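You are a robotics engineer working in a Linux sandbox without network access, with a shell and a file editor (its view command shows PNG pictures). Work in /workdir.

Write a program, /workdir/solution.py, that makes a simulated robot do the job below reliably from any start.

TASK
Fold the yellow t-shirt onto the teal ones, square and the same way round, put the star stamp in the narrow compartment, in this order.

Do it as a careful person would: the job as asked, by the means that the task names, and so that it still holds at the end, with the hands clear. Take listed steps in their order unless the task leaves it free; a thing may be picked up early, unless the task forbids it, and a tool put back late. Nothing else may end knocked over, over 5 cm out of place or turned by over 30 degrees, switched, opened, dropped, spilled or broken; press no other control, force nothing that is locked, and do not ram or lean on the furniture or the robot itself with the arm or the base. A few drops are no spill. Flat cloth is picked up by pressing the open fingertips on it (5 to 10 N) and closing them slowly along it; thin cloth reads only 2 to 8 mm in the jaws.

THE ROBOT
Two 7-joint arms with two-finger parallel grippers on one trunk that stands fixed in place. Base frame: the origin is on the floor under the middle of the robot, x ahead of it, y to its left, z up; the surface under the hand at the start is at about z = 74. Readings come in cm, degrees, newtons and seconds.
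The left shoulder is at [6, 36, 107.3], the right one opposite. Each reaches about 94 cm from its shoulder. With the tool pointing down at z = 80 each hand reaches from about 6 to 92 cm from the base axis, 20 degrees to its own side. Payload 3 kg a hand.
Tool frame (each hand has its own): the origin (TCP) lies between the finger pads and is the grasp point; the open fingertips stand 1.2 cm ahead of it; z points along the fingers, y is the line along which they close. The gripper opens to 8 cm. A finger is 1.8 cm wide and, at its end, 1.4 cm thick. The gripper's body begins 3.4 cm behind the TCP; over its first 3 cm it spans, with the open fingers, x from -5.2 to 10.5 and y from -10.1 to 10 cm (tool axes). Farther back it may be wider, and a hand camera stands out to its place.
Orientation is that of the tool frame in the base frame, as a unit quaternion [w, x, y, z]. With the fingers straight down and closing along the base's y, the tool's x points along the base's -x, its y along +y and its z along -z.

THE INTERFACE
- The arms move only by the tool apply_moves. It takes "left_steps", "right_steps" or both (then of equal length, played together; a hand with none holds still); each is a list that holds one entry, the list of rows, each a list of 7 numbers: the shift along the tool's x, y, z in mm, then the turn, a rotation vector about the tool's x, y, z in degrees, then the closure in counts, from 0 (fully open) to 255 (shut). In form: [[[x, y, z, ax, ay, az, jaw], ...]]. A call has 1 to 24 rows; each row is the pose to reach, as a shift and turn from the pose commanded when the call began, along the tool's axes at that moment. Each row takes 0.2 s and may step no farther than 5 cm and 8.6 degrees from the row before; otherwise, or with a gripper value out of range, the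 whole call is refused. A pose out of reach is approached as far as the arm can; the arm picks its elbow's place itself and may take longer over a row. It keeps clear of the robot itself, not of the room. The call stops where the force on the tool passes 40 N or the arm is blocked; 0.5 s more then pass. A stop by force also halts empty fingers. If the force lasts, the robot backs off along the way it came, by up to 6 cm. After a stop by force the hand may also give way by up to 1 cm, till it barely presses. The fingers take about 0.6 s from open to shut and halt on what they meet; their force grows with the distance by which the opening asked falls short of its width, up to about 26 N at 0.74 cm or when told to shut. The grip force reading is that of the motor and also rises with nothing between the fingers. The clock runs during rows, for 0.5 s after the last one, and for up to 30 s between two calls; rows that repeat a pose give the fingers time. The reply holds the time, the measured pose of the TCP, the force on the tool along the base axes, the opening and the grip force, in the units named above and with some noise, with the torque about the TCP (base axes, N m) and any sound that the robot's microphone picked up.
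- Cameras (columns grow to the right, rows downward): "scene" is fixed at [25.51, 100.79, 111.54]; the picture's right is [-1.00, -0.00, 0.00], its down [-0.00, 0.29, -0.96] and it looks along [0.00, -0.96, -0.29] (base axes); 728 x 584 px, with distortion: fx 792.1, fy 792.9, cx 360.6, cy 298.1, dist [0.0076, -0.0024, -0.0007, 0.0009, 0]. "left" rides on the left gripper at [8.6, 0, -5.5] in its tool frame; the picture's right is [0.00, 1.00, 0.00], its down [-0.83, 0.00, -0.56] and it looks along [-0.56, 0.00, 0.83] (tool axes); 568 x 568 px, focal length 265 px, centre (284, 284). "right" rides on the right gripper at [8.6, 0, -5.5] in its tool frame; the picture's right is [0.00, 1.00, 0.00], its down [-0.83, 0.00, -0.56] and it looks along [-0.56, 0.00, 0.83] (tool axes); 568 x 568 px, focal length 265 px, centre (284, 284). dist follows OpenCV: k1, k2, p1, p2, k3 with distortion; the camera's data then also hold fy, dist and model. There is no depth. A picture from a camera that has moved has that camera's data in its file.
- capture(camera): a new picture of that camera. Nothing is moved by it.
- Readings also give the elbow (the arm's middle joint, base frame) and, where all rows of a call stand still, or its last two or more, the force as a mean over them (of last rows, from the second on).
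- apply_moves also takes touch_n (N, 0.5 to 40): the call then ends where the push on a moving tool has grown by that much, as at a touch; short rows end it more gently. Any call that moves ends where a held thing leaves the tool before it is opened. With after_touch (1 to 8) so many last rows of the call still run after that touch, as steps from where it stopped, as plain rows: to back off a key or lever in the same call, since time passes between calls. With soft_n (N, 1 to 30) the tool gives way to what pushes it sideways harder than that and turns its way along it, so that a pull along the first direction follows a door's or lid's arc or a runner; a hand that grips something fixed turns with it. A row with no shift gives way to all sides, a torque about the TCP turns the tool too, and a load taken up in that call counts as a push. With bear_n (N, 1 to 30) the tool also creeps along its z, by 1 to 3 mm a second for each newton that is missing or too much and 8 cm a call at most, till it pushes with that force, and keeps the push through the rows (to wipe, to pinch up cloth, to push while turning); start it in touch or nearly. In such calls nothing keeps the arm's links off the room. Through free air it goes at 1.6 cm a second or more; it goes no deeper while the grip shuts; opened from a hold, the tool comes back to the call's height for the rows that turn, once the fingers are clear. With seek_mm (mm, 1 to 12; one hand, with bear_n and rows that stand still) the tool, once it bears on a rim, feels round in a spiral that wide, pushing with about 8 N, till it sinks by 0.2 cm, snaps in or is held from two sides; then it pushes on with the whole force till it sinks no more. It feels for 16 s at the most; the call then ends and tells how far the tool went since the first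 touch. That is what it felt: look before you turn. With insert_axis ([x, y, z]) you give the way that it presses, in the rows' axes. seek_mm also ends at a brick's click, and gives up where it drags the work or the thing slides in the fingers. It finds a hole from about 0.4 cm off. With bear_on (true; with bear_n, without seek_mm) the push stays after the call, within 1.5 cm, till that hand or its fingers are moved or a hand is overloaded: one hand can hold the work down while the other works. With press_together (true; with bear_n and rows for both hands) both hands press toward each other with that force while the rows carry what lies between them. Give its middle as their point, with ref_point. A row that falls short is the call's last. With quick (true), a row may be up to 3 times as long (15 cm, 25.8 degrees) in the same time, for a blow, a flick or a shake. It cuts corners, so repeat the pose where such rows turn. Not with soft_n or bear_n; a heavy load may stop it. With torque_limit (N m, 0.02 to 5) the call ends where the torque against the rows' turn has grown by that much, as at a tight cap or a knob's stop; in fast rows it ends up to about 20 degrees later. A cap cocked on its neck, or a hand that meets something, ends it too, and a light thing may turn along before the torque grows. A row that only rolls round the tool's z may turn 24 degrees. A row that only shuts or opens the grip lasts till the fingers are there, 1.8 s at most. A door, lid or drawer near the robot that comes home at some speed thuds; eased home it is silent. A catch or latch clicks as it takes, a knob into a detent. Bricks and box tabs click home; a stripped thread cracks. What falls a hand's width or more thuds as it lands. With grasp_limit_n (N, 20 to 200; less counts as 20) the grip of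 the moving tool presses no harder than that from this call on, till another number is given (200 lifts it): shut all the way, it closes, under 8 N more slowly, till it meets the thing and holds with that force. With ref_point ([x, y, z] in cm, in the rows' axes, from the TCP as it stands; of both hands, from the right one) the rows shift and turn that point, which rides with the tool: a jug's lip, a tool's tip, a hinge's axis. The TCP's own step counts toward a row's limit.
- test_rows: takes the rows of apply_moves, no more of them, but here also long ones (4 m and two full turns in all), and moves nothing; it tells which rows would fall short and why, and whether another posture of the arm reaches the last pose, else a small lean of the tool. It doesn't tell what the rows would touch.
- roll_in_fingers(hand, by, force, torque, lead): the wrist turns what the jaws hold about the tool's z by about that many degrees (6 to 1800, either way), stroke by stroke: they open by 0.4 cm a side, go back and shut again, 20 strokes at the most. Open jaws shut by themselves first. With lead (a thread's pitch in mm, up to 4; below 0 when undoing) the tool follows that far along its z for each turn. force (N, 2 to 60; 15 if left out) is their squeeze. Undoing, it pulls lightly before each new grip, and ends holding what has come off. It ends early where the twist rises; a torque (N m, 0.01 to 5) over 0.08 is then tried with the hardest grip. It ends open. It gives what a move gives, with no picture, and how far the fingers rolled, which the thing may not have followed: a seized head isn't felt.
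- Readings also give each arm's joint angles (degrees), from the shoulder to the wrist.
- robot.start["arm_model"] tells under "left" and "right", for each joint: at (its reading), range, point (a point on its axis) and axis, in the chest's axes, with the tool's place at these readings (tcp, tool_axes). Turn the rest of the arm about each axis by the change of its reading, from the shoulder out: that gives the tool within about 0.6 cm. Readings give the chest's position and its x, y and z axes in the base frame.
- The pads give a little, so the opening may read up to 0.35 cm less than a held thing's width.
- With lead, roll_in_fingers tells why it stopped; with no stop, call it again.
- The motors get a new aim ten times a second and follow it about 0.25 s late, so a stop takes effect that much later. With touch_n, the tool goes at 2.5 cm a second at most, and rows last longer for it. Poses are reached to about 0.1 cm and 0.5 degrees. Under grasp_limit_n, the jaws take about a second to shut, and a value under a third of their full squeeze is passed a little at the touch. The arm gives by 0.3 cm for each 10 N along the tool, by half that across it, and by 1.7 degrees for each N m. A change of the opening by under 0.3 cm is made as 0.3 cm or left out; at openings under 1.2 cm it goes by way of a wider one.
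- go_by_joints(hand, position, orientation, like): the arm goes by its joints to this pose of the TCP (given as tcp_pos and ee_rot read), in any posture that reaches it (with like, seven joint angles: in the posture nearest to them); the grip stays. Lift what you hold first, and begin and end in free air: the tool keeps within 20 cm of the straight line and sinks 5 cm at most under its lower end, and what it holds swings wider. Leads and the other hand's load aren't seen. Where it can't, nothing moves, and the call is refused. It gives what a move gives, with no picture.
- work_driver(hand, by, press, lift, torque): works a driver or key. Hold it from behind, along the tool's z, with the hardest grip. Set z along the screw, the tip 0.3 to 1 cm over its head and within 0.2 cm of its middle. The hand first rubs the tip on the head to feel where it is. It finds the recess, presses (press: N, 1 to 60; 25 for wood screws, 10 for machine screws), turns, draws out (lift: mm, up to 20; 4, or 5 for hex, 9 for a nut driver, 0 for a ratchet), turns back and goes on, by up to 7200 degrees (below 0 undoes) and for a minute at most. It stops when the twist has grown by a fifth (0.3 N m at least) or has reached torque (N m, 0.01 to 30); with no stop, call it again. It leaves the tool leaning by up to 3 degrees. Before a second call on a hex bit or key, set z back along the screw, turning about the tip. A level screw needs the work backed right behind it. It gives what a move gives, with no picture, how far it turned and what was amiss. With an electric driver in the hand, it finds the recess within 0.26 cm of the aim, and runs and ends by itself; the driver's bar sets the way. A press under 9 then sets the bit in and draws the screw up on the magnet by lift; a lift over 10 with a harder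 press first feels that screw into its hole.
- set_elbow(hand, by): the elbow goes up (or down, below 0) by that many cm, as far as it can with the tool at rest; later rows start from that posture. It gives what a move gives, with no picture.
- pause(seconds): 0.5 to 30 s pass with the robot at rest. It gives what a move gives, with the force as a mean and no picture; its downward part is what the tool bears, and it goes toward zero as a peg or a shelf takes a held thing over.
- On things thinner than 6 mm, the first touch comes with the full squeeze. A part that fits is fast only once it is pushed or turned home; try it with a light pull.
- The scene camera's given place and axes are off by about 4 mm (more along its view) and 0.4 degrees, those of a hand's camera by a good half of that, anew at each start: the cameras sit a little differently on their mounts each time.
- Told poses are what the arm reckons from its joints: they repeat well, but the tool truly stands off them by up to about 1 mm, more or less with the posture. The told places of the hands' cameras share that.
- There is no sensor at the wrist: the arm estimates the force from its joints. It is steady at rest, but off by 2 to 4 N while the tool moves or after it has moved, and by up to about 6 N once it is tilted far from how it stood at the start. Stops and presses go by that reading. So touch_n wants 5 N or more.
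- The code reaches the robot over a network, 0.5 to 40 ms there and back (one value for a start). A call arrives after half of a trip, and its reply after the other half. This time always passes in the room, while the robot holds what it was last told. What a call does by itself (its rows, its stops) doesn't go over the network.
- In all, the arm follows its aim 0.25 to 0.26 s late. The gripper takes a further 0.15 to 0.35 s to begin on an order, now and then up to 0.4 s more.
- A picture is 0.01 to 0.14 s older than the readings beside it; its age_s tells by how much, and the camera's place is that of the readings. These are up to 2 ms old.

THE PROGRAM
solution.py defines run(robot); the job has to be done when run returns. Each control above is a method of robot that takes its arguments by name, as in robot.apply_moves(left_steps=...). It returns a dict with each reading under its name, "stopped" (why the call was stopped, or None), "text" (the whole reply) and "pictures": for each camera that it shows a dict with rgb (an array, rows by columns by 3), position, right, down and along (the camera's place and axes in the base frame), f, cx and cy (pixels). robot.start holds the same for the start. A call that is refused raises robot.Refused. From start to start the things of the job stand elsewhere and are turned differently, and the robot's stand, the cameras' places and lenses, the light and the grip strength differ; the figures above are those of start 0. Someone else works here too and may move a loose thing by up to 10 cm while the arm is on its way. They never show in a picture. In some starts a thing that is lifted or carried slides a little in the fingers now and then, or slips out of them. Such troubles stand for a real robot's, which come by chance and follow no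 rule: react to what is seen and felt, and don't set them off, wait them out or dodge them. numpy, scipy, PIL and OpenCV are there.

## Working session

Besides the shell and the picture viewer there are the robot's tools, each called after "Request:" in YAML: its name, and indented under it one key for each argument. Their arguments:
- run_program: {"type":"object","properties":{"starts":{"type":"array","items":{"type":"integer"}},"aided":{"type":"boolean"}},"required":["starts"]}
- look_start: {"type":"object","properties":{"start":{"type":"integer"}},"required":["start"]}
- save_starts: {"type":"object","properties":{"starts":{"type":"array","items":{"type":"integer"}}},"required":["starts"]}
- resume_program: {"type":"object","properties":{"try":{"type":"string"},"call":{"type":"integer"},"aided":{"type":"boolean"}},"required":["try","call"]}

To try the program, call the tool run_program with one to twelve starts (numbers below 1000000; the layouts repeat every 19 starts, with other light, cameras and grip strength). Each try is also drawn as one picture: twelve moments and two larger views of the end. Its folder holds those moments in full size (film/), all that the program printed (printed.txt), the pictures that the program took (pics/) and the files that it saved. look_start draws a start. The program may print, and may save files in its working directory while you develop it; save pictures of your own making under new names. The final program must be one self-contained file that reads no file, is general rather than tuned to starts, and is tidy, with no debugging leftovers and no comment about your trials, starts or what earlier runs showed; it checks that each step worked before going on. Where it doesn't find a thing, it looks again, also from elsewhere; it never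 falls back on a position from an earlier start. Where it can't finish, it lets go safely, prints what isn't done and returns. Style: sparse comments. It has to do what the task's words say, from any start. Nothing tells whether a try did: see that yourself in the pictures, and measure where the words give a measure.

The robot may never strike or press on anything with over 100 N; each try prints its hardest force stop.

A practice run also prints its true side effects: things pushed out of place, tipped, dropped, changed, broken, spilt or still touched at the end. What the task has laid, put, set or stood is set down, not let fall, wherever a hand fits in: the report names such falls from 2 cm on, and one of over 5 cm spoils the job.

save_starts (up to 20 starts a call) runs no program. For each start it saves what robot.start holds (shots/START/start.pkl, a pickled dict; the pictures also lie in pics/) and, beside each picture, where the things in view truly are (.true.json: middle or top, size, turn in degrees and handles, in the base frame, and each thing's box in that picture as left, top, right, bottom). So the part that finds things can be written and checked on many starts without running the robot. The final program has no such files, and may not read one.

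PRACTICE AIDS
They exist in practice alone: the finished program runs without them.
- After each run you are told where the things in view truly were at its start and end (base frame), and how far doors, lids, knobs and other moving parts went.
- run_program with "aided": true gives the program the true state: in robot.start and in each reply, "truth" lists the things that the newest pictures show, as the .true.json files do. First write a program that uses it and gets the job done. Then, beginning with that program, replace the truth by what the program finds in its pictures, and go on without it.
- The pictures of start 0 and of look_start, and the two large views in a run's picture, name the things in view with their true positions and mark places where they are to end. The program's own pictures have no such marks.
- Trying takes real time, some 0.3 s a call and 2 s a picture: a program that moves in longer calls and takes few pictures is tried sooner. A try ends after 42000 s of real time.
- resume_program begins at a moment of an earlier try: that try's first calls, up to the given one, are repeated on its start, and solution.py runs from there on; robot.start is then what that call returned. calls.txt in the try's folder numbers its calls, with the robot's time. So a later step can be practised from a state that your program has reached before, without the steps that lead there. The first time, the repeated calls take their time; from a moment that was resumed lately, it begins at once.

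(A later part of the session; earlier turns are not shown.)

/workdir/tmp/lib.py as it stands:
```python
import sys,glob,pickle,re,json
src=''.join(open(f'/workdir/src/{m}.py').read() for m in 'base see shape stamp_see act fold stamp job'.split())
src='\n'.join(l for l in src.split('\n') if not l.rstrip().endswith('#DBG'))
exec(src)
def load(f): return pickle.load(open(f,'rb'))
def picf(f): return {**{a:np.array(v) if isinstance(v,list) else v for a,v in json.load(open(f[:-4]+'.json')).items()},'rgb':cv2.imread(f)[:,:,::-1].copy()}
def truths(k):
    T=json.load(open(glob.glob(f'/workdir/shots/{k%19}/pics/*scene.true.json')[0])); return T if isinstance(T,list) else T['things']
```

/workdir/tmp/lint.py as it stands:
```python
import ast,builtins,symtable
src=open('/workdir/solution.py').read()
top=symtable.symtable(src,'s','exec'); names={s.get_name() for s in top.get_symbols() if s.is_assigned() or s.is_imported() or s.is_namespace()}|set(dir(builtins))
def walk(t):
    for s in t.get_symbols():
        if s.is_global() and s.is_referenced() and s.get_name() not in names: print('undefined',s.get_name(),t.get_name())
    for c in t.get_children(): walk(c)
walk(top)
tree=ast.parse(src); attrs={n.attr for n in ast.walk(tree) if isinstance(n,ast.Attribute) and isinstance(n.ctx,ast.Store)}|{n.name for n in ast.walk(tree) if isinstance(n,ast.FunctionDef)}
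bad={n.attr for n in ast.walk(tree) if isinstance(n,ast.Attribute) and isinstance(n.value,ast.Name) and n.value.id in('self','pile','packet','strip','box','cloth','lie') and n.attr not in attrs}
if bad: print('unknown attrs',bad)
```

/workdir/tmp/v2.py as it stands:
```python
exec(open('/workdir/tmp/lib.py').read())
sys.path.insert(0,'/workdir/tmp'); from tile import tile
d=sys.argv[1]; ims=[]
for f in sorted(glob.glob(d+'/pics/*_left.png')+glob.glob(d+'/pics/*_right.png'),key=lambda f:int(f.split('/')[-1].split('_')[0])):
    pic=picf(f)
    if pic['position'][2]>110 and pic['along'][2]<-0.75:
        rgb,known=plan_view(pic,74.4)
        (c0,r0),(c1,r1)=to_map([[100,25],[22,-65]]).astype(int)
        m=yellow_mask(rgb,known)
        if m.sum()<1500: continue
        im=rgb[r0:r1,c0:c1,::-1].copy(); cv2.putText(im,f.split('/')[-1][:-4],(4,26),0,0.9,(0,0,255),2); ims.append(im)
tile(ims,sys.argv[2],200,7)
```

View /workdir/tmp/t.png

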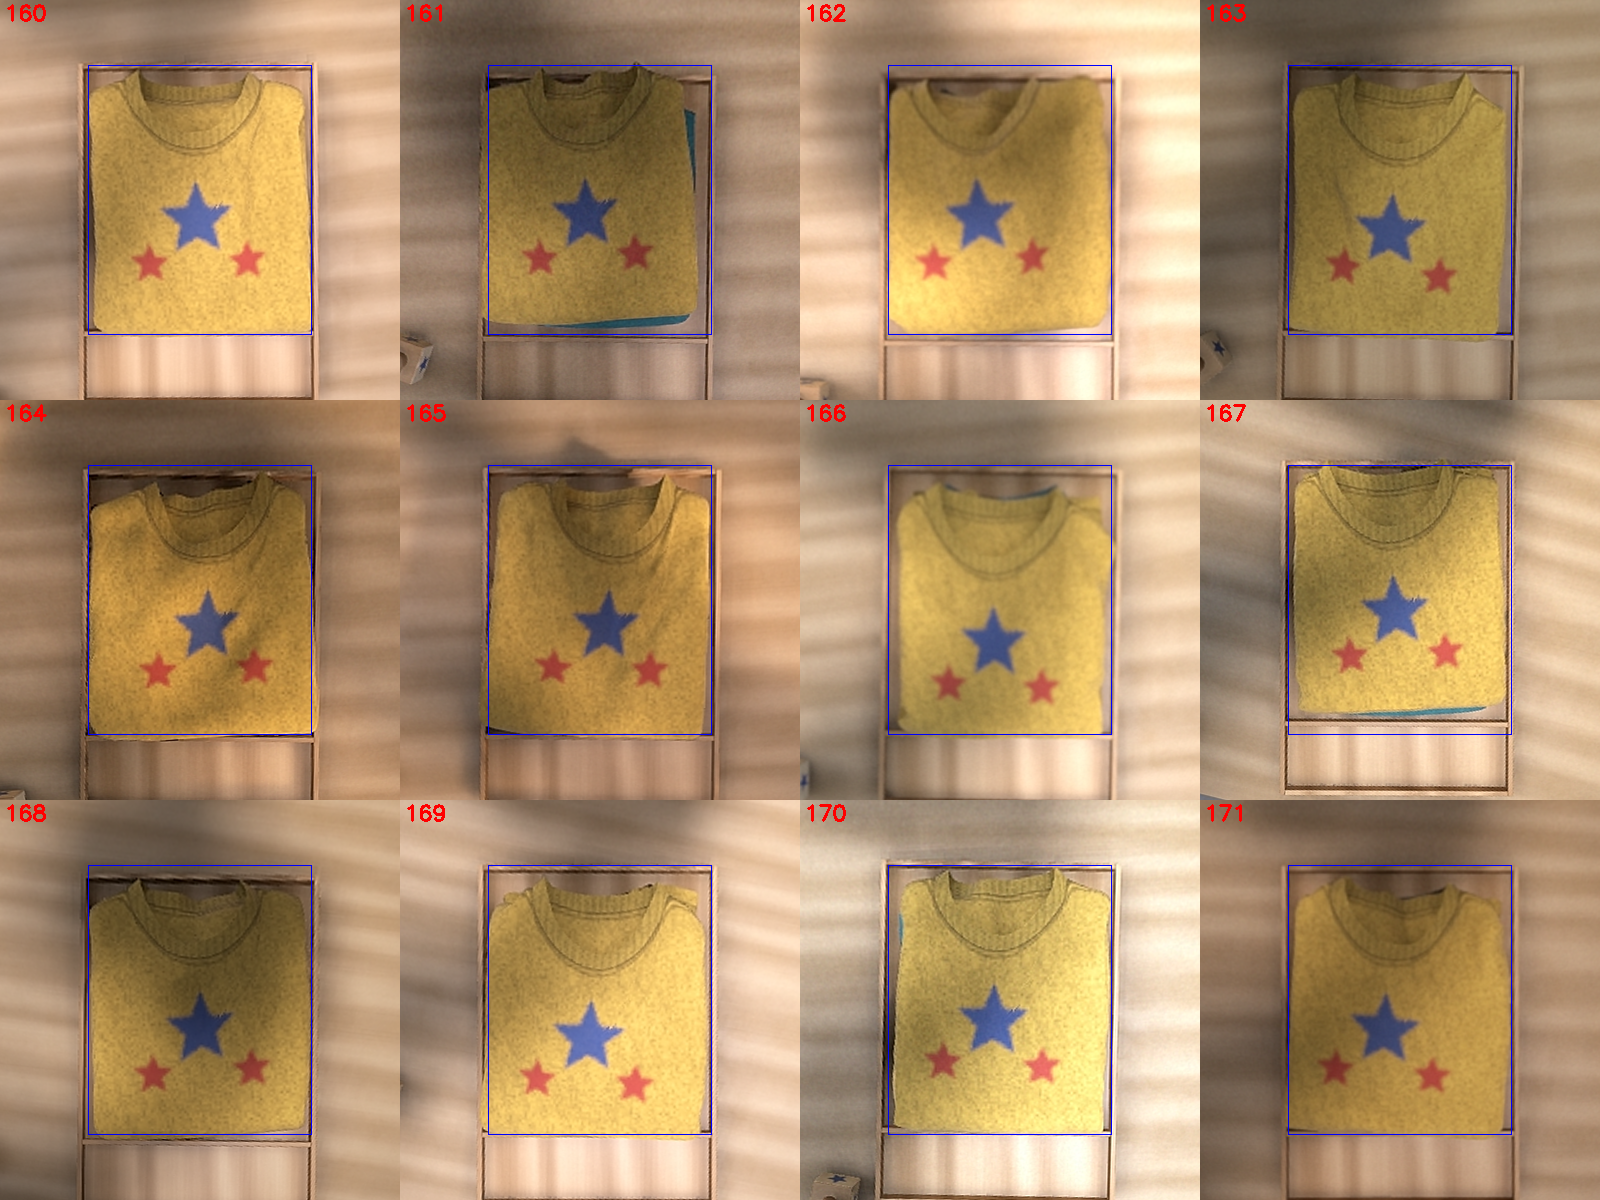

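```bash
cd /workdir && awk '{printf "%s:%s%s ", $1,$2,substr($4,1,1)} END{print ""}' runs/046_start165/calls.txt; head -3 runs/046_start165/calls.txt; ls runs/046_start165/pics/*.png | xargs -n1 basename | tr '\n' ' '; python3 tmp/v2.py runs/046_start165 tmp/a.png; grep -n -i "force\|stopp" runs/040_start132/log.txt | cut -c1-300 | head
```

```text
1:1.8a 2:3.2a 3:3.3c 4:4.6a 5:4.6c 6:6.2a 7:7.9a 8:7.9c 9:9.6a 10:9.6c 11:12.0a 12:12.1c 13:15.3a 14:16.1a 15:17.7a 16:21.8a 17:26.1a 18:30.3a 19:34.4a 20:38.1a 21:40.5a 22:40.5c 23:42.1a 24:42.1c 25:43.8a 26:43.8c 27:47.3a 28:51.1a 29:55.0a 30:59.0a 31:61.8a 32:65.7a 33:69.2a 34:73.3a 35:77.2a 36:80.1a 37:80.1c 38:85.7a 39:85.7c 40:86.8a 41:90.1a 42:92.0a 43:94.2a 44:95.4a 45:97.5a 46:101.0a 47:104.7a 48:108.6a 49:111.3a 50:114.7a 51:118.0a 52:119.7g 53:119.7c 54:123.8a 55:123.8c 56:124.7a 57:127.1a 58:129.3a 59:131.6a 60:134.3a 61:137.1a 62:141.1a 63:146.1a 64:149.2a 65:152.7a 66:156.2a 67:156.2c 68:160.0a 69:160.0c 70:161.7a 71:164.1a 72:166.1a 73:168.0a 74:170.6a 75:172.8a 76:176.4a 77:178.7a 78:182.2a 79:184.7a 80:186.2g 81:186.3c 82:190.7a 83:190.7c 84:191.7a 85:194.1a 86:196.2a 87:198.4a 88:201.0a 89:201.9a 90:204.7a 91:207.8a 92:211.1a 93:213.1a 94:215.9g 95:215.9c 96:219.1a 97:222.8a 98:222.8c 99:223.6a 100:226.2a 101:228.1a 102:230.6a 103:231.4a 104:233.7a 105:235.1a 106:238.7a 107:240.6a 108:241.6a 109:243.9a 110:243.9c 111:246.4a 112:249.9a 113:249.9c 114:250.9a 115:253.2a 116:255.3a 117:257.8a 118:259.4a 119:261.9a 120:265.6a 121:268.7a 122:268.7c 123:270.1a 124:270.1c 125:274.0a 126:274.1c 127:274.9a 128:278.2a 129:279.8a 130:281.6a 131:284.2a 132:287.5a 133:290.6a 134:294.2a 135:297.9a 136:301.6a 137:304.4g 138:304.4c 139:308.6a 140:308.6c 141:310.6a 142:311.5a 143:312.9a 144:317.0a 145:319.2g 146:322.1a 147:322.1c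 148:326.3a 149:327.1a 150:329.3a 151:332.2a 152:334.7a 153:340.4a 154:345.6a 155:347.9a 156:350.8a 157:353.5g 158:353.5c 159:355.7a 160:357.7a 161:357.7c 162:359.1a 163:359.1c 164:360.7a 165:363.4a 166:363.4c 167:368.6a 168:368.7c 169:369.6a 170:371.5a 171:374.8a 172:377.9a 173:381.0a 174:384.1a 175:388.0a 176:388.1c 177:391.8a 178:395.4a 179:399.5a 180:403.1a 181:406.7a 182:407.6a 183:408.9a 184:412.7a 185:413.7a 186:415.6a 187:415.6c 188:417.4a 189:417.5c 190:417.8c 191:421.2a 192:421.2c 193:424.3a 194:424.3c 195:428.7a 196:428.7c 197:430.9a 198:431.6a 199:431.7c 200:433.6a 201:436.1a 202:438.0a 203:438.9a 204:441.8a 205:441.8c 206:446.1a 207:446.1c 208:450.1a 209:450.1c 210:450.2c 211:453.4a 212:453.5c 213:456.6a 214:456.6c 215:461.0a 216:461.0c 217:462.6a 218:463.3a 219:463.3c 220:465.3a 221:467.8a 222:471.6a 223:475.1a 224:477.5a 225:478.4a 226:479.7a 227:479.7c 228:483.5a 229:483.5c 230:487.1a 231:488.0a 
1 1.8 s apply_moves
2 3.2 s apply_moves
3 3.3 s capture
000_left.png 000_right.png 000_scene.png 003_left.png 005_left.png 009_right.png 011_right.png 014_right.png 028_left.png 030_left.png 032_left.png 048_right.png 051_left.png 070_right.png 072_left.png 088_right.png 091_left.png 105_right.png 107_right.png 122_right.png 125_left.png 139_right.png 142_left.png 152_right.png 155_right.png 157_left.png 171_right.png 173_right.png 181_right.png 193_right.png 196_left.png 199_left.png 202_right.png 204_left.png 213_left.png 225_left.png 227_left.png 228_scene.png 230_left.png 232_left.png 234_left.png 237_left.png 244_left.png 246_left.png 248_left.png 249_scene.png 251_left.png 253_left.png 255_left.png 258_left.png 267_left.png 269_left.png 141:[STOP stopped in row 6 (right hand): the force on the tool passed its limit at 40 N (the readings are from after the]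 t=412.6 c=184 r=5890
```

View /workdir/runs/046_start165/film.png

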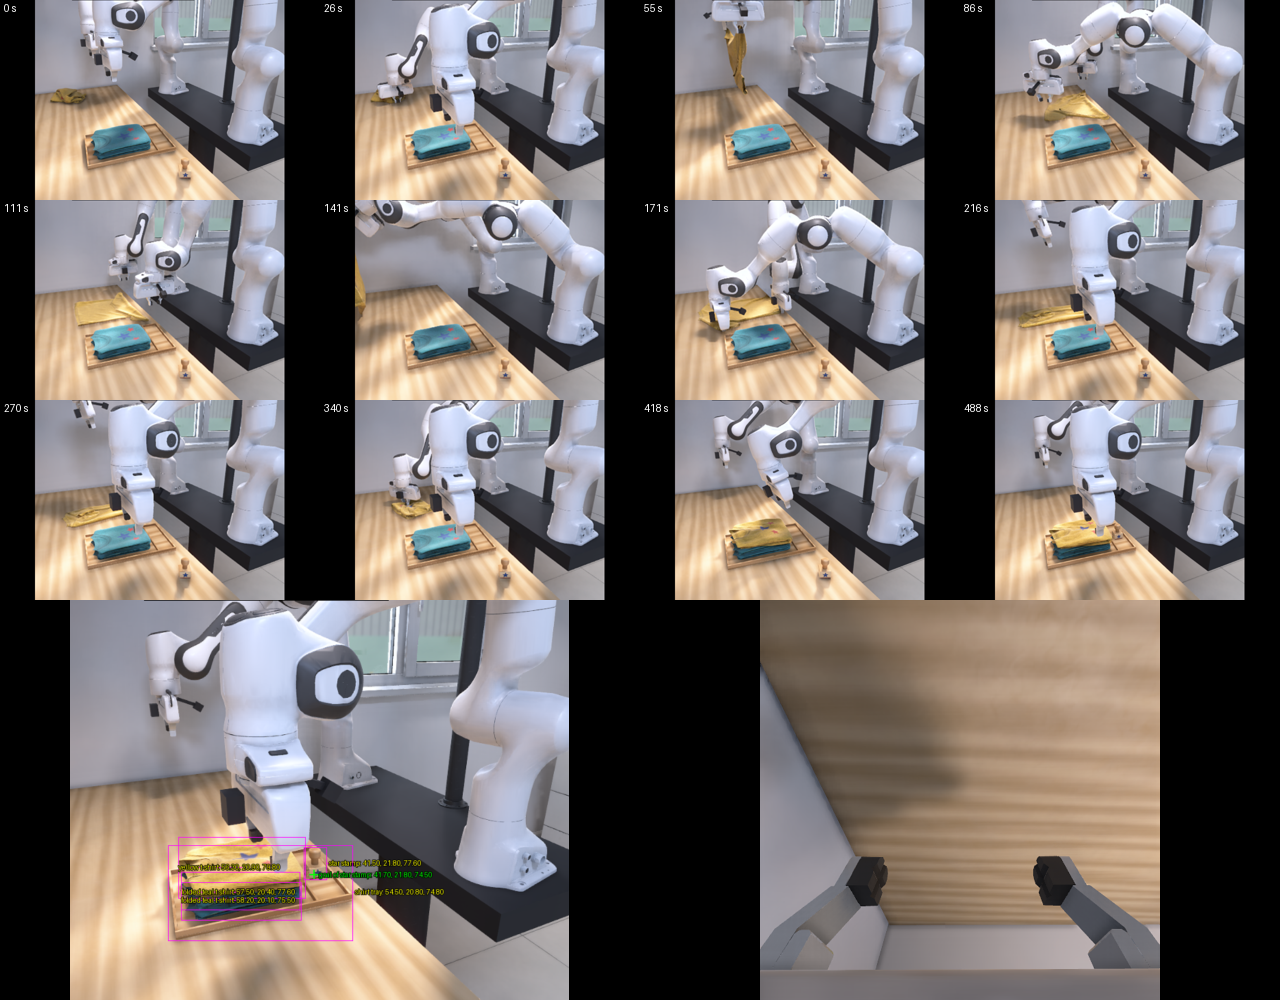

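View /workdir/tmp/a.png

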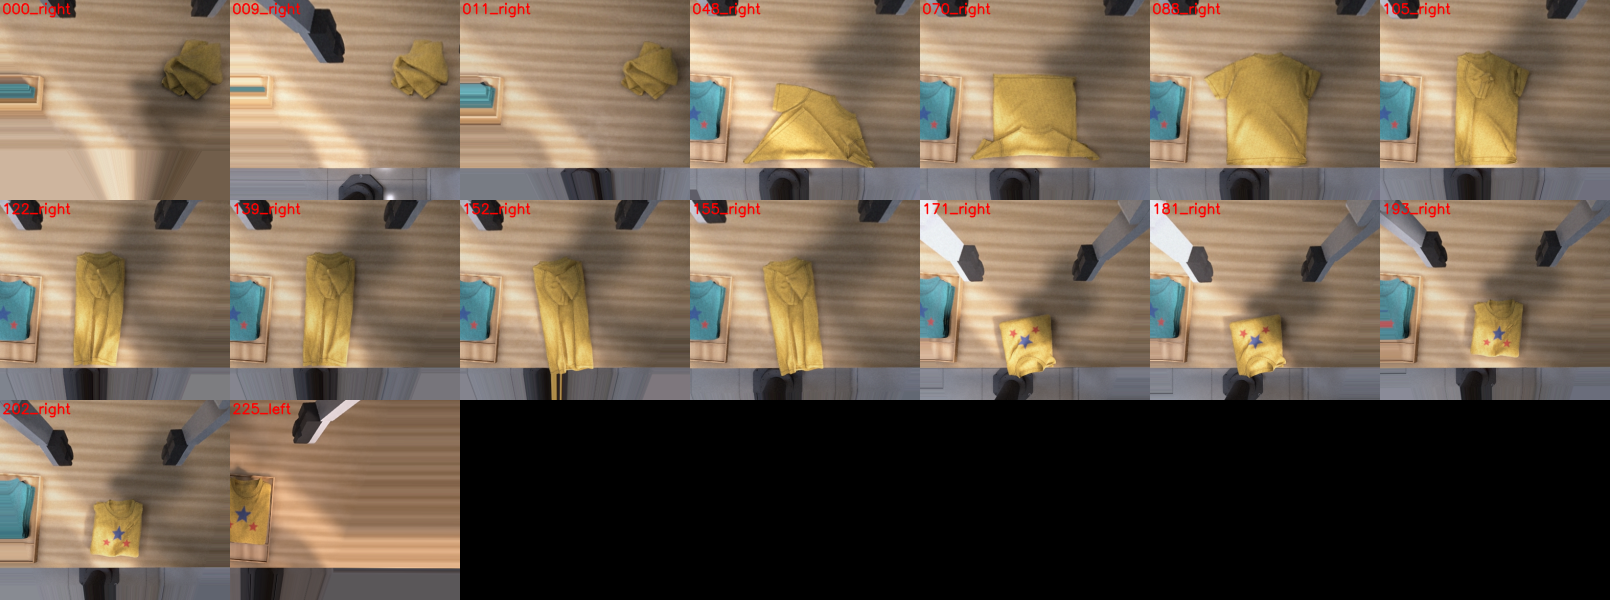

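```bash
cd /workdir && sed -n 128,150p runs/040_start132/log.txt | cut -c1-260; grep -l "passed its limit" runs/0[34]*/log.txt; for f in $(grep -l "passed its limit" runs/03[2-9]*/log.txt runs/04*/log.txt); do echo $f; grep -B3 -A1 "passed its limit" $f | cut -c1-200; done | head -70; cat build.sh final.sh; grep -n "DBG" src/base.py | cut -c1-220
```

```text
     own=[[55.8,-8.2,79.2],[46.6,-11.2,82.2],[55.8,-11.6,78.1],[53.4,-15.2,75.2]] neck=[47.9,-7.8,80.1] open=0.18 top=82.3
[== spread] t=367.6 c=158 r=5666
[fit err=2.99 v=[30.1,-36.6,15.9,-92.1,18.1] area=277] t=372.8 c=161 r=5671 L=[55.1,30.6,120.2] 7.99 R=[60.0,-46.1,96.1] 7.99 j=[10,0,-5,5][-2,8,-8,-12]
     own=[[55.8,-8.2,79.2],[46.6,-11.2,82.2],[55.8,-11.6,78.1],[53.4,-15.2,75.2]] neck=[47.9,-7.8,80.1] open=0.18 top=82.3
[touch right z=75.26 f=1.6] t=386.5 c=168 r=5733
[pinched] t=389.3 c=169 r=5762 L=[59.8,46.0,96.0] 7.99 R=[40.6,-8.8,75.2] 0.0 j=[2,8,-12,-12][34,25,3,81]
     own=[[55.7,-8.1,79.2],[46.6,-11.6,81.5],[55.7,-11.6,78.1],[53.4,-15.2,75.2]] neck=[47.8,-7.7,78.7] open=0.18 top=81.5
[TROUBLE Trouble the pinch caught no cloth] t=393.0 c=171 r=5804 L=[59.9,46.0,96.0] 7.99 R=[40.6,-8.8,84.5] 3.0 j=[2,8,-12,-12][30,8,7,77]
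     own=[[55.8,-8.2,79.2],[46.5,-11.4,81.9],[55.8,-11.6,78.1],[53.4,-15.2,75.2]] neck=[47.9,-7.7,79.3] open=0.18 top=81.9
[== spread] t=397.1 c=175 r=5810
[fit err=2.95 v=[65.7,-42.2,134.7,-109.4,16.3] area=271] t=399.7 c=177 r=5813 L=[59.8,46.0,96.0] 7.99 R=[58.3,-12.0,120.7] 7.99 j=[2,8,-12,-12][21,11,2,23]
     own=[[55.8,-8.2,79.2],[46.5,-11.4,81.9],[55.8,-11.6,78.1],[53.4,-15.2,75.2]] neck=[47.9,-7.7,79.3] open=0.18 top=81.9
[touch right z=75.23 f=1.5] t=410.4 c=183 r=5868
[STOP stopped in row 6 (right hand): the force on the tool passed its limit at 40 N (the readings are from after the] t=412.6 c=184 r=5890
[pinched] t=414.1 c=185 r=5905 L=[59.8,46.0,96.0] 7.99 R=[41.2,-12.5,75.4] 0.0 j=[2,8,-12,-12][29,24,3,18]
     own=[[55.7,-8.2,79.2],[45.9,-12.1,79.5],[55.7,-11.6,78.2],[53.4,-15.2,75.2]] neck=[47.8,-7.8,78.8] open=0.18 top=80.6
[TROUBLE Trouble the pinch caught no cloth] t=417.8 c=187 r=5937 L=[59.9,46.0,96.0] 7.99 R=[41.1,-12.5,84.8] 3.0 j=[2,8,-12,-12][25,6,8,13]
     own=[[55.8,-8.2,79.2],[46.0,-12.0,80.6],[55.8,-11.6,78.1],[53.4,-15.2,75.2]] neck=[47.8,-7.8,79.2] open=0.18 top=80.8
[== spread] t=421.9 c=191 r=5940
[fit err=2.90 v=[23.9,-2.1,16.1,98.2,16.4] area=272] t=424.6 c=193 r=5942 L=[59.8,46.0,96.0] 7.99 R=[58.3,-11.9,120.7] 7.99 j=[2,8,-12,-12][19,12,4,24]
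     own=[[55.8,-8.2,79.2],[46.0,-12.0,80.6],[55.8,-11.6,78.1],[53.4,-15.2,75.2]] neck=[47.8,-7.8,79.2] open=0.18 top=80.8
[touch right z=76.05 f=3.8] t=434.8 c=199 r=5990
[pinched] t=438.6 c=200 r=6031 L=[59.8,46.0,96.0] 7.99 R=[62.2,-13.9,75.9] 0.41 j=[2,8,-12,-12][23,39,-1,44]
runs/030_start69/log.txt
runs/030_start70/log.txt
runs/030_start73/log.txt
runs/032_start83/log.txt
runs/032_start85/log.txt
runs/032_start87/log.txt
runs/032_start91/log.txt
runs/040_start132/log.txt
runs/032_start83/log.txt
   (hover mismatch 0.0)
[touch left z=75.61 f=3.6] t=98.8 c=42 r=805
[touch right z=75.26 f=0.9] t=101.1 c=43 r=838
[STOP stopped in row 10 (right hand): the force on the tool passed its limit at 45 N (the readings are from after th] t=103.5 c=44 r=876
[pinched] t=105.0 c=45 r=903 L=[62.3,-9.3,75.6] 0.46 R=[34.4,-45.9,75.3] 0.29 j=[33,56,7,-84][-19,17,1,-74]
runs/032_start85/log.txt
[touch right z=75.59 f=2.0] t=408.0 c=186 r=3449
[pinched] t=410.5 c=187 r=3494 L=[63.0,-6.8,75.5] 0.87 R=[63.9,-19.8,75.6] 0.39 j=[12,64,34,-36][-2,43,18,-67]
     own=[[64.3,-10.9,75.9],[65.0,-16.3,76.4],[54.8,-9.7,75.3],[55.0,-18.7,74.9]] neck=[61.5,-13.4,75.3] open=0.24 top=79.1
[STOP stopped in row 4 (left hand): the force on the tool passed its limit at 52 N (the readings are from after the ] t=413.4 c=188 r=3553
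[TROUBLE Trouble stopped in row 4 (left hand): the force on the tool passed its limit at 52 N (the readings are from after the stop); the commanded pose is now the measured one] t=413.4 c=188 r=3553 L
     own=[[64.1,-11.0,75.6],[64.8,-16.0,76.4],[54.2,-9.8,75.3],[54.6,-18.8,74.9]] neck=[61.0,-13.2,75.4] open=0.25 top=79.3
runs/032_start87/log.txt
[fit err=2.02 v=[24.5,-44.5,-288.2,-186.9,11.9] area=577] t=83.5 c=38 r=705 L=[59.9,46.0,96.0] 7.99 R=[58.2,-26.5,120.7] 7.99 j=[-4,8,-6,-11][2,3,7,9]
     own=[[55.5,-21.4,74.2],[33.4,-1.4,74.7],[46.4,-5.9,74.5],[36.1,-49.5,75.0]] neck=[35.9,-27.3,74.2] open=0.42 top=77.5
[touch right z=75.23 f=2.7] t=95.4 c=44 r=742
[STOP stopped in row 4 (right hand): the force on the tool passed its limit at 40 N (the readings are from after the] t=96.9 c=45 r=750
[pinched] t=98.5 c=46 r=769 L=[59.9,46.0,96.0] 7.99 R=[34.1,-2.3,75.4] 0.27 j=[-4,8,-6,-11][47,25,2,102]
runs/032_start91/log.txt
   (hover mismatch 0.0)
[touch left z=75.47 f=1.0] t=344.7 c=142 r=3136
[touch right z=75.24 f=-0.4] t=346.8 c=143 r=3158
[STOP stopped in row 10 (right hand): the force on the tool passed its limit at 45 N (the readings are from after th] t=349.9 c=144 r=3208
[pinched] t=351.4 c=145 r=3237 L=[65.1,-9.5,75.6] 0.32 R=[37.3,-46.0,75.4] 0.34 j=[26,62,17,-80][-18,18,0,-68]
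runs/040_start132/log.txt
[fit err=2.95 v=[65.7,-42.2,134.7,-109.4,16.3] area=271] t=399.7 c=177 r=5813 L=[59.8,46.0,96.0] 7.99 R=[58.3,-12.0,120.7] 7.99 j=[2,8,-12,-12][21,11,2,23]
     own=[[55.8,-8.2,79.2],[46.5,-11.4,81.9],[55.8,-11.6,78.1],[53.4,-15.2,75.2]] neck=[47.9,-7.7,79.3] open=0.18 top=81.9
[touch right z=75.23 f=1.5] t=410.4 c=183 r=5868
[STOP stopped in row 6 (right hand): the force on the tool passed its limit at 40 N (the readings are from after the] t=412.6 c=184 r=5890
[pinched] t=414.1 c=185 r=5905 L=[59.8,46.0,96.0] 7.99 R=[41.2,-12.5,75.4] 0.0 j=[2,8,-12,-12][29,24,3,18]
#!/bin/bash
# dev build: ./build.sh main.py
cd /workdir; cat $(for m in base see shape stamp_see act fold stamp job; do [ -f src/$m.py ] && echo src/$m.py; done) src/dbg.py $1 src/tail.py > solution.py; python3 tmp/lint.py
#!/bin/bash
cd /workdir; cat src/{base,see,shape,stamp_see,act,fold,stamp,job}.py | grep -v '#DBG$' > solution.py; python3 tmp/lint.py
156:                if "as much as was asked" not in stopped: log(self, "STOP " + stopped[:110], False)  #DBG
195:        if short and not reply["stopped"]: log(self, f"SHORT {short} {[rows[h][-1].p.round() for h in short]} " + " | ".join(l for l in reply["text"].splitlines() if "row" in l)[:600], False)  #DBG
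203:        log(self, "shaken")  #DBG
215:        log(self, f"by joints {h} -> {self.state[h + '_joint angles']}", False)  #DBG
```

```bash
cd /workdir && for s in 165 164 160 166; do echo "== $s"; awk '{d=$2-p; p=$2; if($4=="capture") printf "| "; else if($4=="go_by_joints") printf "J%.1f ", d; else printf "%s:%.1f ", $1,d} END{print ""}' runs/046_start$s/calls.txt; done
```

```text
== 165
1:1.8 2:1.4 | 4:1.3 | 6:1.6 7:1.7 | 9:1.7 | 11:2.4 | 13:3.2 14:0.8 15:1.6 16:4.1 17:4.3 18:4.2 19:4.1 20:3.7 21:2.4 | 23:1.6 | 25:1.7 | 27:3.5 28:3.8 29:3.9 30:4.0 31:2.8 32:3.9 33:3.5 34:4.1 35:3.9 36:2.9 | 38:5.6 | 40:1.1 41:3.3 42:1.9 43:2.2 44:1.2 45:2.1 46:3.5 47:3.7 48:3.9 49:2.7 50:3.4 51:3.3 J1.7 | 54:4.1 | 56:0.9 57:2.4 58:2.2 59:2.3 60:2.7 61:2.8 62:4.0 63:5.0 64:3.1 65:3.5 66:3.5 | 68:3.8 | 70:1.7 71:2.4 72:2.0 73:1.9 74:2.6 75:2.2 76:3.6 77:2.3 78:3.5 79:2.5 J1.5 | 82:4.4 | 84:1.0 85:2.4 86:2.1 87:2.2 88:2.6 89:0.9 90:2.8 91:3.1 92:3.3 93:2.0 J2.8 | 96:3.2 97:3.7 | 99:0.8 100:2.6 101:1.9 102:2.5 103:0.8 104:2.3 105:1.4 106:3.6 107:1.9 108:1.0 109:2.3 | 111:2.5 112:3.5 | 114:1.0 115:2.3 116:2.1 117:2.5 118:1.6 119:2.5 120:3.7 121:3.1 | 123:1.4 | 125:3.9 | 127:0.8 128:3.3 129:1.6 130:1.8 131:2.6 132:3.3 133:3.1 134:3.6 135:3.7 136:3.7 J2.8 | 139:4.2 | 141:2.0 142:0.9 143:1.4 144:4.1 J2.2 146:2.9 | 148:4.2 149:0.8 150:2.2 151:2.9 152:2.5 153:5.7 154:5.2 155:2.3 156:2.9 J2.7 | 159:2.2 160:2.0 | 162:1.4 | 164:1.6 165:2.7 | 167:5.2 | 169:0.9 170:1.9 171:3.3 172:3.1 173:3.1 174:3.1 175:3.9 | 177:3.7 178:3.6 179:4.1 180:3.6 181:3.6 182:0.9 183:1.3 184:3.8 185:1.0 186:1.9 | 188:1.8 | | 191:3.4 | 193:3.1 | 195:4.4 | 197:2.2 198:0.7 | 200:1.9 201:2.5 202:1.9 203:0.9 204:2.9 | 206:4.3 | 208:4.0 | | 211:3.2 | 213:3.1 | 215:4.4 | 217:1.6 218:0.7 | 220:2.0 221:2.5 222:3.8 223:3.5 224:2.4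 225:0.9 226:1.3 | 228:3.8 | 230:3.6 231:0.9 
== 164
1:1.6 2:1.3 | 4:1.2 | 6:1.4 | 8:1.4 9:1.7 | 11:2.4 | 13:2.4 | 15:3.6 16:0.8 17:1.7 18:3.9 19:3.8 20:3.9 21:3.9 22:3.6 23:2.3 | 25:2.2 | 27:1.5 | 29:4.2 30:4.2 31:4.7 32:3.9 33:2.9 34:4.7 35:2.3 36:3.4 37:3.1 38:3.0 | 40:5.5 | 42:1.0 43:2.3 44:2.2 45:2.0 46:2.6 47:2.5 48:3.0 49:3.9 50:2.4 51:3.6 52:3.3 | 54:4.1 | 56:1.5 57:2.6 58:2.2 59:2.2 60:2.6 61:3.5 62:4.1 63:5.3 64:7.1 65:4.1 66:3.5 J1.5 | 69:3.8 | 71:1.6 72:3.3 73:2.2 74:1.9 75:2.6 76:0.7 77:4.2 78:1.9 79:3.5 80:2.7 | 82:3.8 | 84:1.5 85:2.5 86:2.3 87:1.9 88:2.6 89:1.4 90:3.0 91:3.1 92:3.3 93:2.5 | 95:5.0 | 97:1.8 98:2.6 99:2.1 100:2.0 101:2.6 102:0.9 103:2.8 104:3.1 105:4.1 106:2.0 J3.4 | 109:2.6 110:3.8 | 112:0.9 113:2.6 114:2.1 115:2.5 116:1.7 117:2.6 118:3.9 119:2.5 | 121:1.3 | 123:4.8 | 125:1.0 126:2.3 127:2.0 128:2.3 129:2.5 130:3.3 131:2.4 132:3.8 133:3.4 134:4.5 J2.0 J3.7 | 138:4.3 | 140:0.9 141:2.2 142:2.7 143:2.5 144:5.0 145:4.7 146:2.6 147:2.9 J2.8 | 150:3.2 151:1.7 | 153:1.4 | 155:1.6 156:2.9 | 158:3.6 | 160:1.6 161:1.9 162:3.1 163:3.3 164:2.6 165:3.1 166:4.0 | 168:3.8 169:4.0 170:3.9 171:4.3 172:3.5 173:1.0 174:1.3 175:3.6 176:0.9 177:2.0 | 179:1.8 | | 182:3.6 | 184:3.1 | 186:3.2 187:3.2 188:0.8 | 190:2.0 191:2.5 192:3.2 193:3.6 194:2.3 195:1.0 196:1.3 | 198:3.8 | 200:3.5 201:1.0 
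== 160
1:1.6 2:1.7 | 4:1.2 | 6:1.4 | 8:2.0 9:1.7 | 11:1.6 | 13:2.4 | 15:3.4 16:0.9 17:1.7 18:4.2 19:4.3 20:3.8 21:3.5 22:2.3 | 24:1.5 | 26:1.7 | 28:3.7 29:7.1 30:3.9 31:4.4 32:2.6 33:3.9 34:3.0 35:3.3 36:3.7 37:3.1 J2.2 | 40:4.7 | 42:1.5 43:3.3 44:2.0 45:2.0 46:3.1 47:3.3 48:3.4 49:4.7 50:3.3 51:3.5 52:3.5 | 54:4.0 | 56:0.9 57:2.6 58:2.2 59:2.1 60:3.1 61:3.5 62:4.5 63:4.7 64:2.8 65:3.6 66:3.4 J2.1 | 69:4.0 | 71:1.7 72:2.3 73:2.1 74:2.0 75:2.6 76:2.1 77:4.1 78:3.8 79:3.7 80:2.3 | 82:4.6 | 84:1.0 85:2.5 86:2.3 87:2.2 88:2.5 89:1.0 90:2.7 91:2.5 92:4.5 93:2.0 | 95:3.0 96:4.5 | 98:1.5 99:2.4 100:2.1 101:2.5 102:1.7 103:2.5 104:4.9 105:2.9 | 107:4.6 | 109:1.8 110:2.5 111:1.9 112:1.9 113:2.6 114:2.5 115:2.4 116:2.4 117:4.5 118:3.8 J3.0 | 121:4.2 | 123:0.8 124:2.1 125:2.8 126:2.5 127:5.0 128:4.8 129:3.5 130:3.0 J3.8 | 133:2.2 134:2.9 | 136:1.3 | 138:2.6 139:1.9 | 141:4.6 | 143:1.5 144:2.0 145:3.3 146:3.2 147:2.6 148:3.1 149:4.2 | 151:3.9 152:2.2 153:3.9 154:3.5 155:3.9 156:0.9 157:1.3 158:3.9 159:0.9 160:2.0 | 162:1.8 | | 165:3.4 | 167:3.1 | 169:3.4 170:3.3 171:0.9 | 173:2.0 174:2.5 175:3.6 176:3.6 177:2.4 178:0.9 179:1.3 | 181:3.9 | 183:3.6 184:1.7 
== 166
1:2.1 2:1.6 | 4:1.1 | 6:1.3 | 8:1.3 9:2.5 | 11:2.3 | 13:2.3 | 15:3.8 16:0.7 17:1.7 18:3.8 19:4.5 20:3.9 21:4.0 22:4.0 23:2.3 | 25:1.7 | 27:1.5 | 29:3.6 30:3.3 31:3.7 32:3.9 33:2.7 34:4.0 35:2.6 36:3.3 37:3.1 38:3.0 | 40:5.5 | 42:0.9 43:2.5 44:2.2 45:1.9 46:2.5 47:2.8 48:2.9 49:3.9 50:2.8 51:4.1 52:3.4 | 54:4.6 | 56:1.5 57:2.4 58:2.1 59:2.1 60:2.6 61:2.7 62:4.1 63:5.2 64:2.5 65:3.3 66:3.3 | 68:3.3 | 70:0.9 71:2.6 72:2.3 73:2.0 74:2.5 75:2.1 76:2.7 77:2.9 78:3.3 79:3.0 | 81:5.0 | 83:1.5 84:3.3 85:2.1 86:2.1 87:2.5 88:1.0 89:3.5 90:2.9 91:3.3 92:1.9 J2.9 | 95:3.4 96:3.5 | 98:0.8 99:2.3 100:2.3 101:3.0 102:1.5 103:3.3 104:4.3 105:2.8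 | 107:1.4 | 109:5.8 | 111:1.6 112:2.5 113:2.1 114:2.1 115:2.5 116:3.5 117:3.1 118:3.1 119:4.1 120:3.7 J3.4 J3.4 | 124:4.3 | 126:0.8 127:2.1 128:2.6 129:2.6 130:4.9 131:4.7 132:2.5 133:3.7 J2.5 | 136:3.2 137:1.8 | 139:1.3 | 141:1.4 142:2.1 | 144:5.3 | 146:1.0 147:1.9 148:3.0 149:3.0 150:2.6 151:3.1 152:4.5 | 154:5.4 155:2.3 156:3.7 157:3.5 158:3.6 159:0.9 160:1.3 161:3.7 162:0.9 163:2.1 J4.2 | 166:1.7 | | 169:3.7 | 171:3.1 | 173:3.2 174:2.9 175:0.7 | 177:2.0 178:2.5 179:3.4 180:3.5 181:2.3 182:0.9 183:1.3 | 185:3.9 | 187:3.7 188:0.9 
```

```bash
cd /workdir && cp solution.py solution_046.py && cat > solution.py <<'E'
def run(robot):
    s = robot.start
    print(s.get("stopped")); print(s.get("text"))
E
```

```text
(no output)
```

Request:
resume_program:
  try: "046_start165"
  call: 44

```text
start 165: the program ran to its end; ended at 95 s after 0 calls; force stops 1, the hardest at 59 N; side effects: tee is still touched; picture: runs/047_start165/film.png
truly, at the start (base frame, cm): yellow t-shirt middle [72.5, -49.8, 76.2], its own corners (two of the hem, then the upper outer ends) [[67.3, -52.0, 74.3], [72.9, -49.2, 74.2], [75.5, -56.1, 74.1], [68.4, -38.2, 74.2]], the middle of its top edge [77.2, -46.4, 74.2], 22% lying open; star stamp middle [43.5, 47.0, 77.1], turned -113.0 degrees; narrow compartment top [41.7, 21.8, 74.5], turned -94.0 degrees; folded teal t-shirt middle [57.5, 20.4, 77.6], turned -94.0 degrees; folded teal t-shirt middle [58.2, 20.1, 75.5], turned -95.0 degrees; shirt tray middle [54.5, 20.8, 74.8], turned -94.0 degrees
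truly, at the end (base frame, cm): yellow t-shirt middle [48.1, -21.7, 74.6], its own corners (two of the hem, then the upper outer ends) [[58.3, -19.0, 74.7], [37.6, 3.6, 75.9], [67.8, -10.0, 74.1], [36.7, -46.2, 75.4]], the middle of its top edge [58.6, -34.5, 74.2], 65% lying open; star stamp middle [43.5, 47.0, 77.1], turned -113.0 degrees; narrow compartment top [41.7, 21.8, 74.5], turned -94.0 degrees; folded teal t-shirt middle [57.5, 20.4, 77.6], turned -94.0 degrees; folded teal t-shirt middle [58.2, 20.1, 75.5], turned -95.0 degrees; shirt tray middle [54.5, 20.8, 74.8], turned -94.0 degrees
stopped in row 4 (right hand): the force on the tool passed its limit at 59 N (the readings are from after the stop); the commanded pose is now the measured one
time_s: 95.4
left_tcp_pos: [65.97, -10.21, 75.53]
left_ee_rot: [-0.001, 0.906, 0.423, 0.002]
left_force: [0.6, -0.3, 2.1]
left_torque: [0.09, 0.18, -0.29]
left_finger_gap: 2.5
left_finger_force: 0.0
left_joint angles: [27.0, 64.9, 16.4, 65.4, -19.3, 52.3, -83.8]
left_elbow: [33.41, 19.41, 113.61]
right_tcp_pos: [36.3, -45.51, 75.48]
right_ee_rot: [-0.003, -0.419, 0.908, 0.01]
right_force: [2.3, -0.8, -0.9]
right_torque: [0.17, 0.16, 0.04]
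right_finger_gap: 2.81
right_finger_force: 0.0
right_joint angles: [-19.7, 17.0, 2.3, 166.0, 2.2, -2.1, -69.2]
right_elbow: [22.29, -41.49, 135.1]
left joints allow a turn about the tool's z of: [130.0, -220.0]
right joints allow a turn about the tool's z of: [240.0, -200.0]
chest position: [-0.02, 0.01, 107.33]
chest axes: [[1.0, 0.0, 0.0002], [0.0, 1.0, -0.0001], [-0.0002, 0.0001, 1.0]]
stops so far: 1, the hardest at 59 N
stopped in row 4 (right hand): the force on the tool passed its limit at 59 N (the readings are from after the stop); the commanded pose is now the measured one
```

```bash
cd /workdir && cp solution_046.py solution.py
```

```text
(no output)
```

```bash
cd /workdir && cmp solution.py runs/046_start160/solution.py && echo identical && python3 -m py_compile solution.py && grep -c "" solution.py && grep -n "#" solution.py | cut -c1-150
```

```text
identical
1655
19:# yaw: where the hand's camera looks, in degrees; tilt: how far and which way the fingers lean from straight down
151:                # Go on from here with the wrists leaning apart.
548:# Half the outline of a t-shirt as (along, across), from the middle of the hem to the back of the neck.
1148:            # Lifting it by the sleeve on the left swaps the hands, which turns the shirt over.
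1615:# What the fits raise on a picture that shows nothing like the thing they look for.
```

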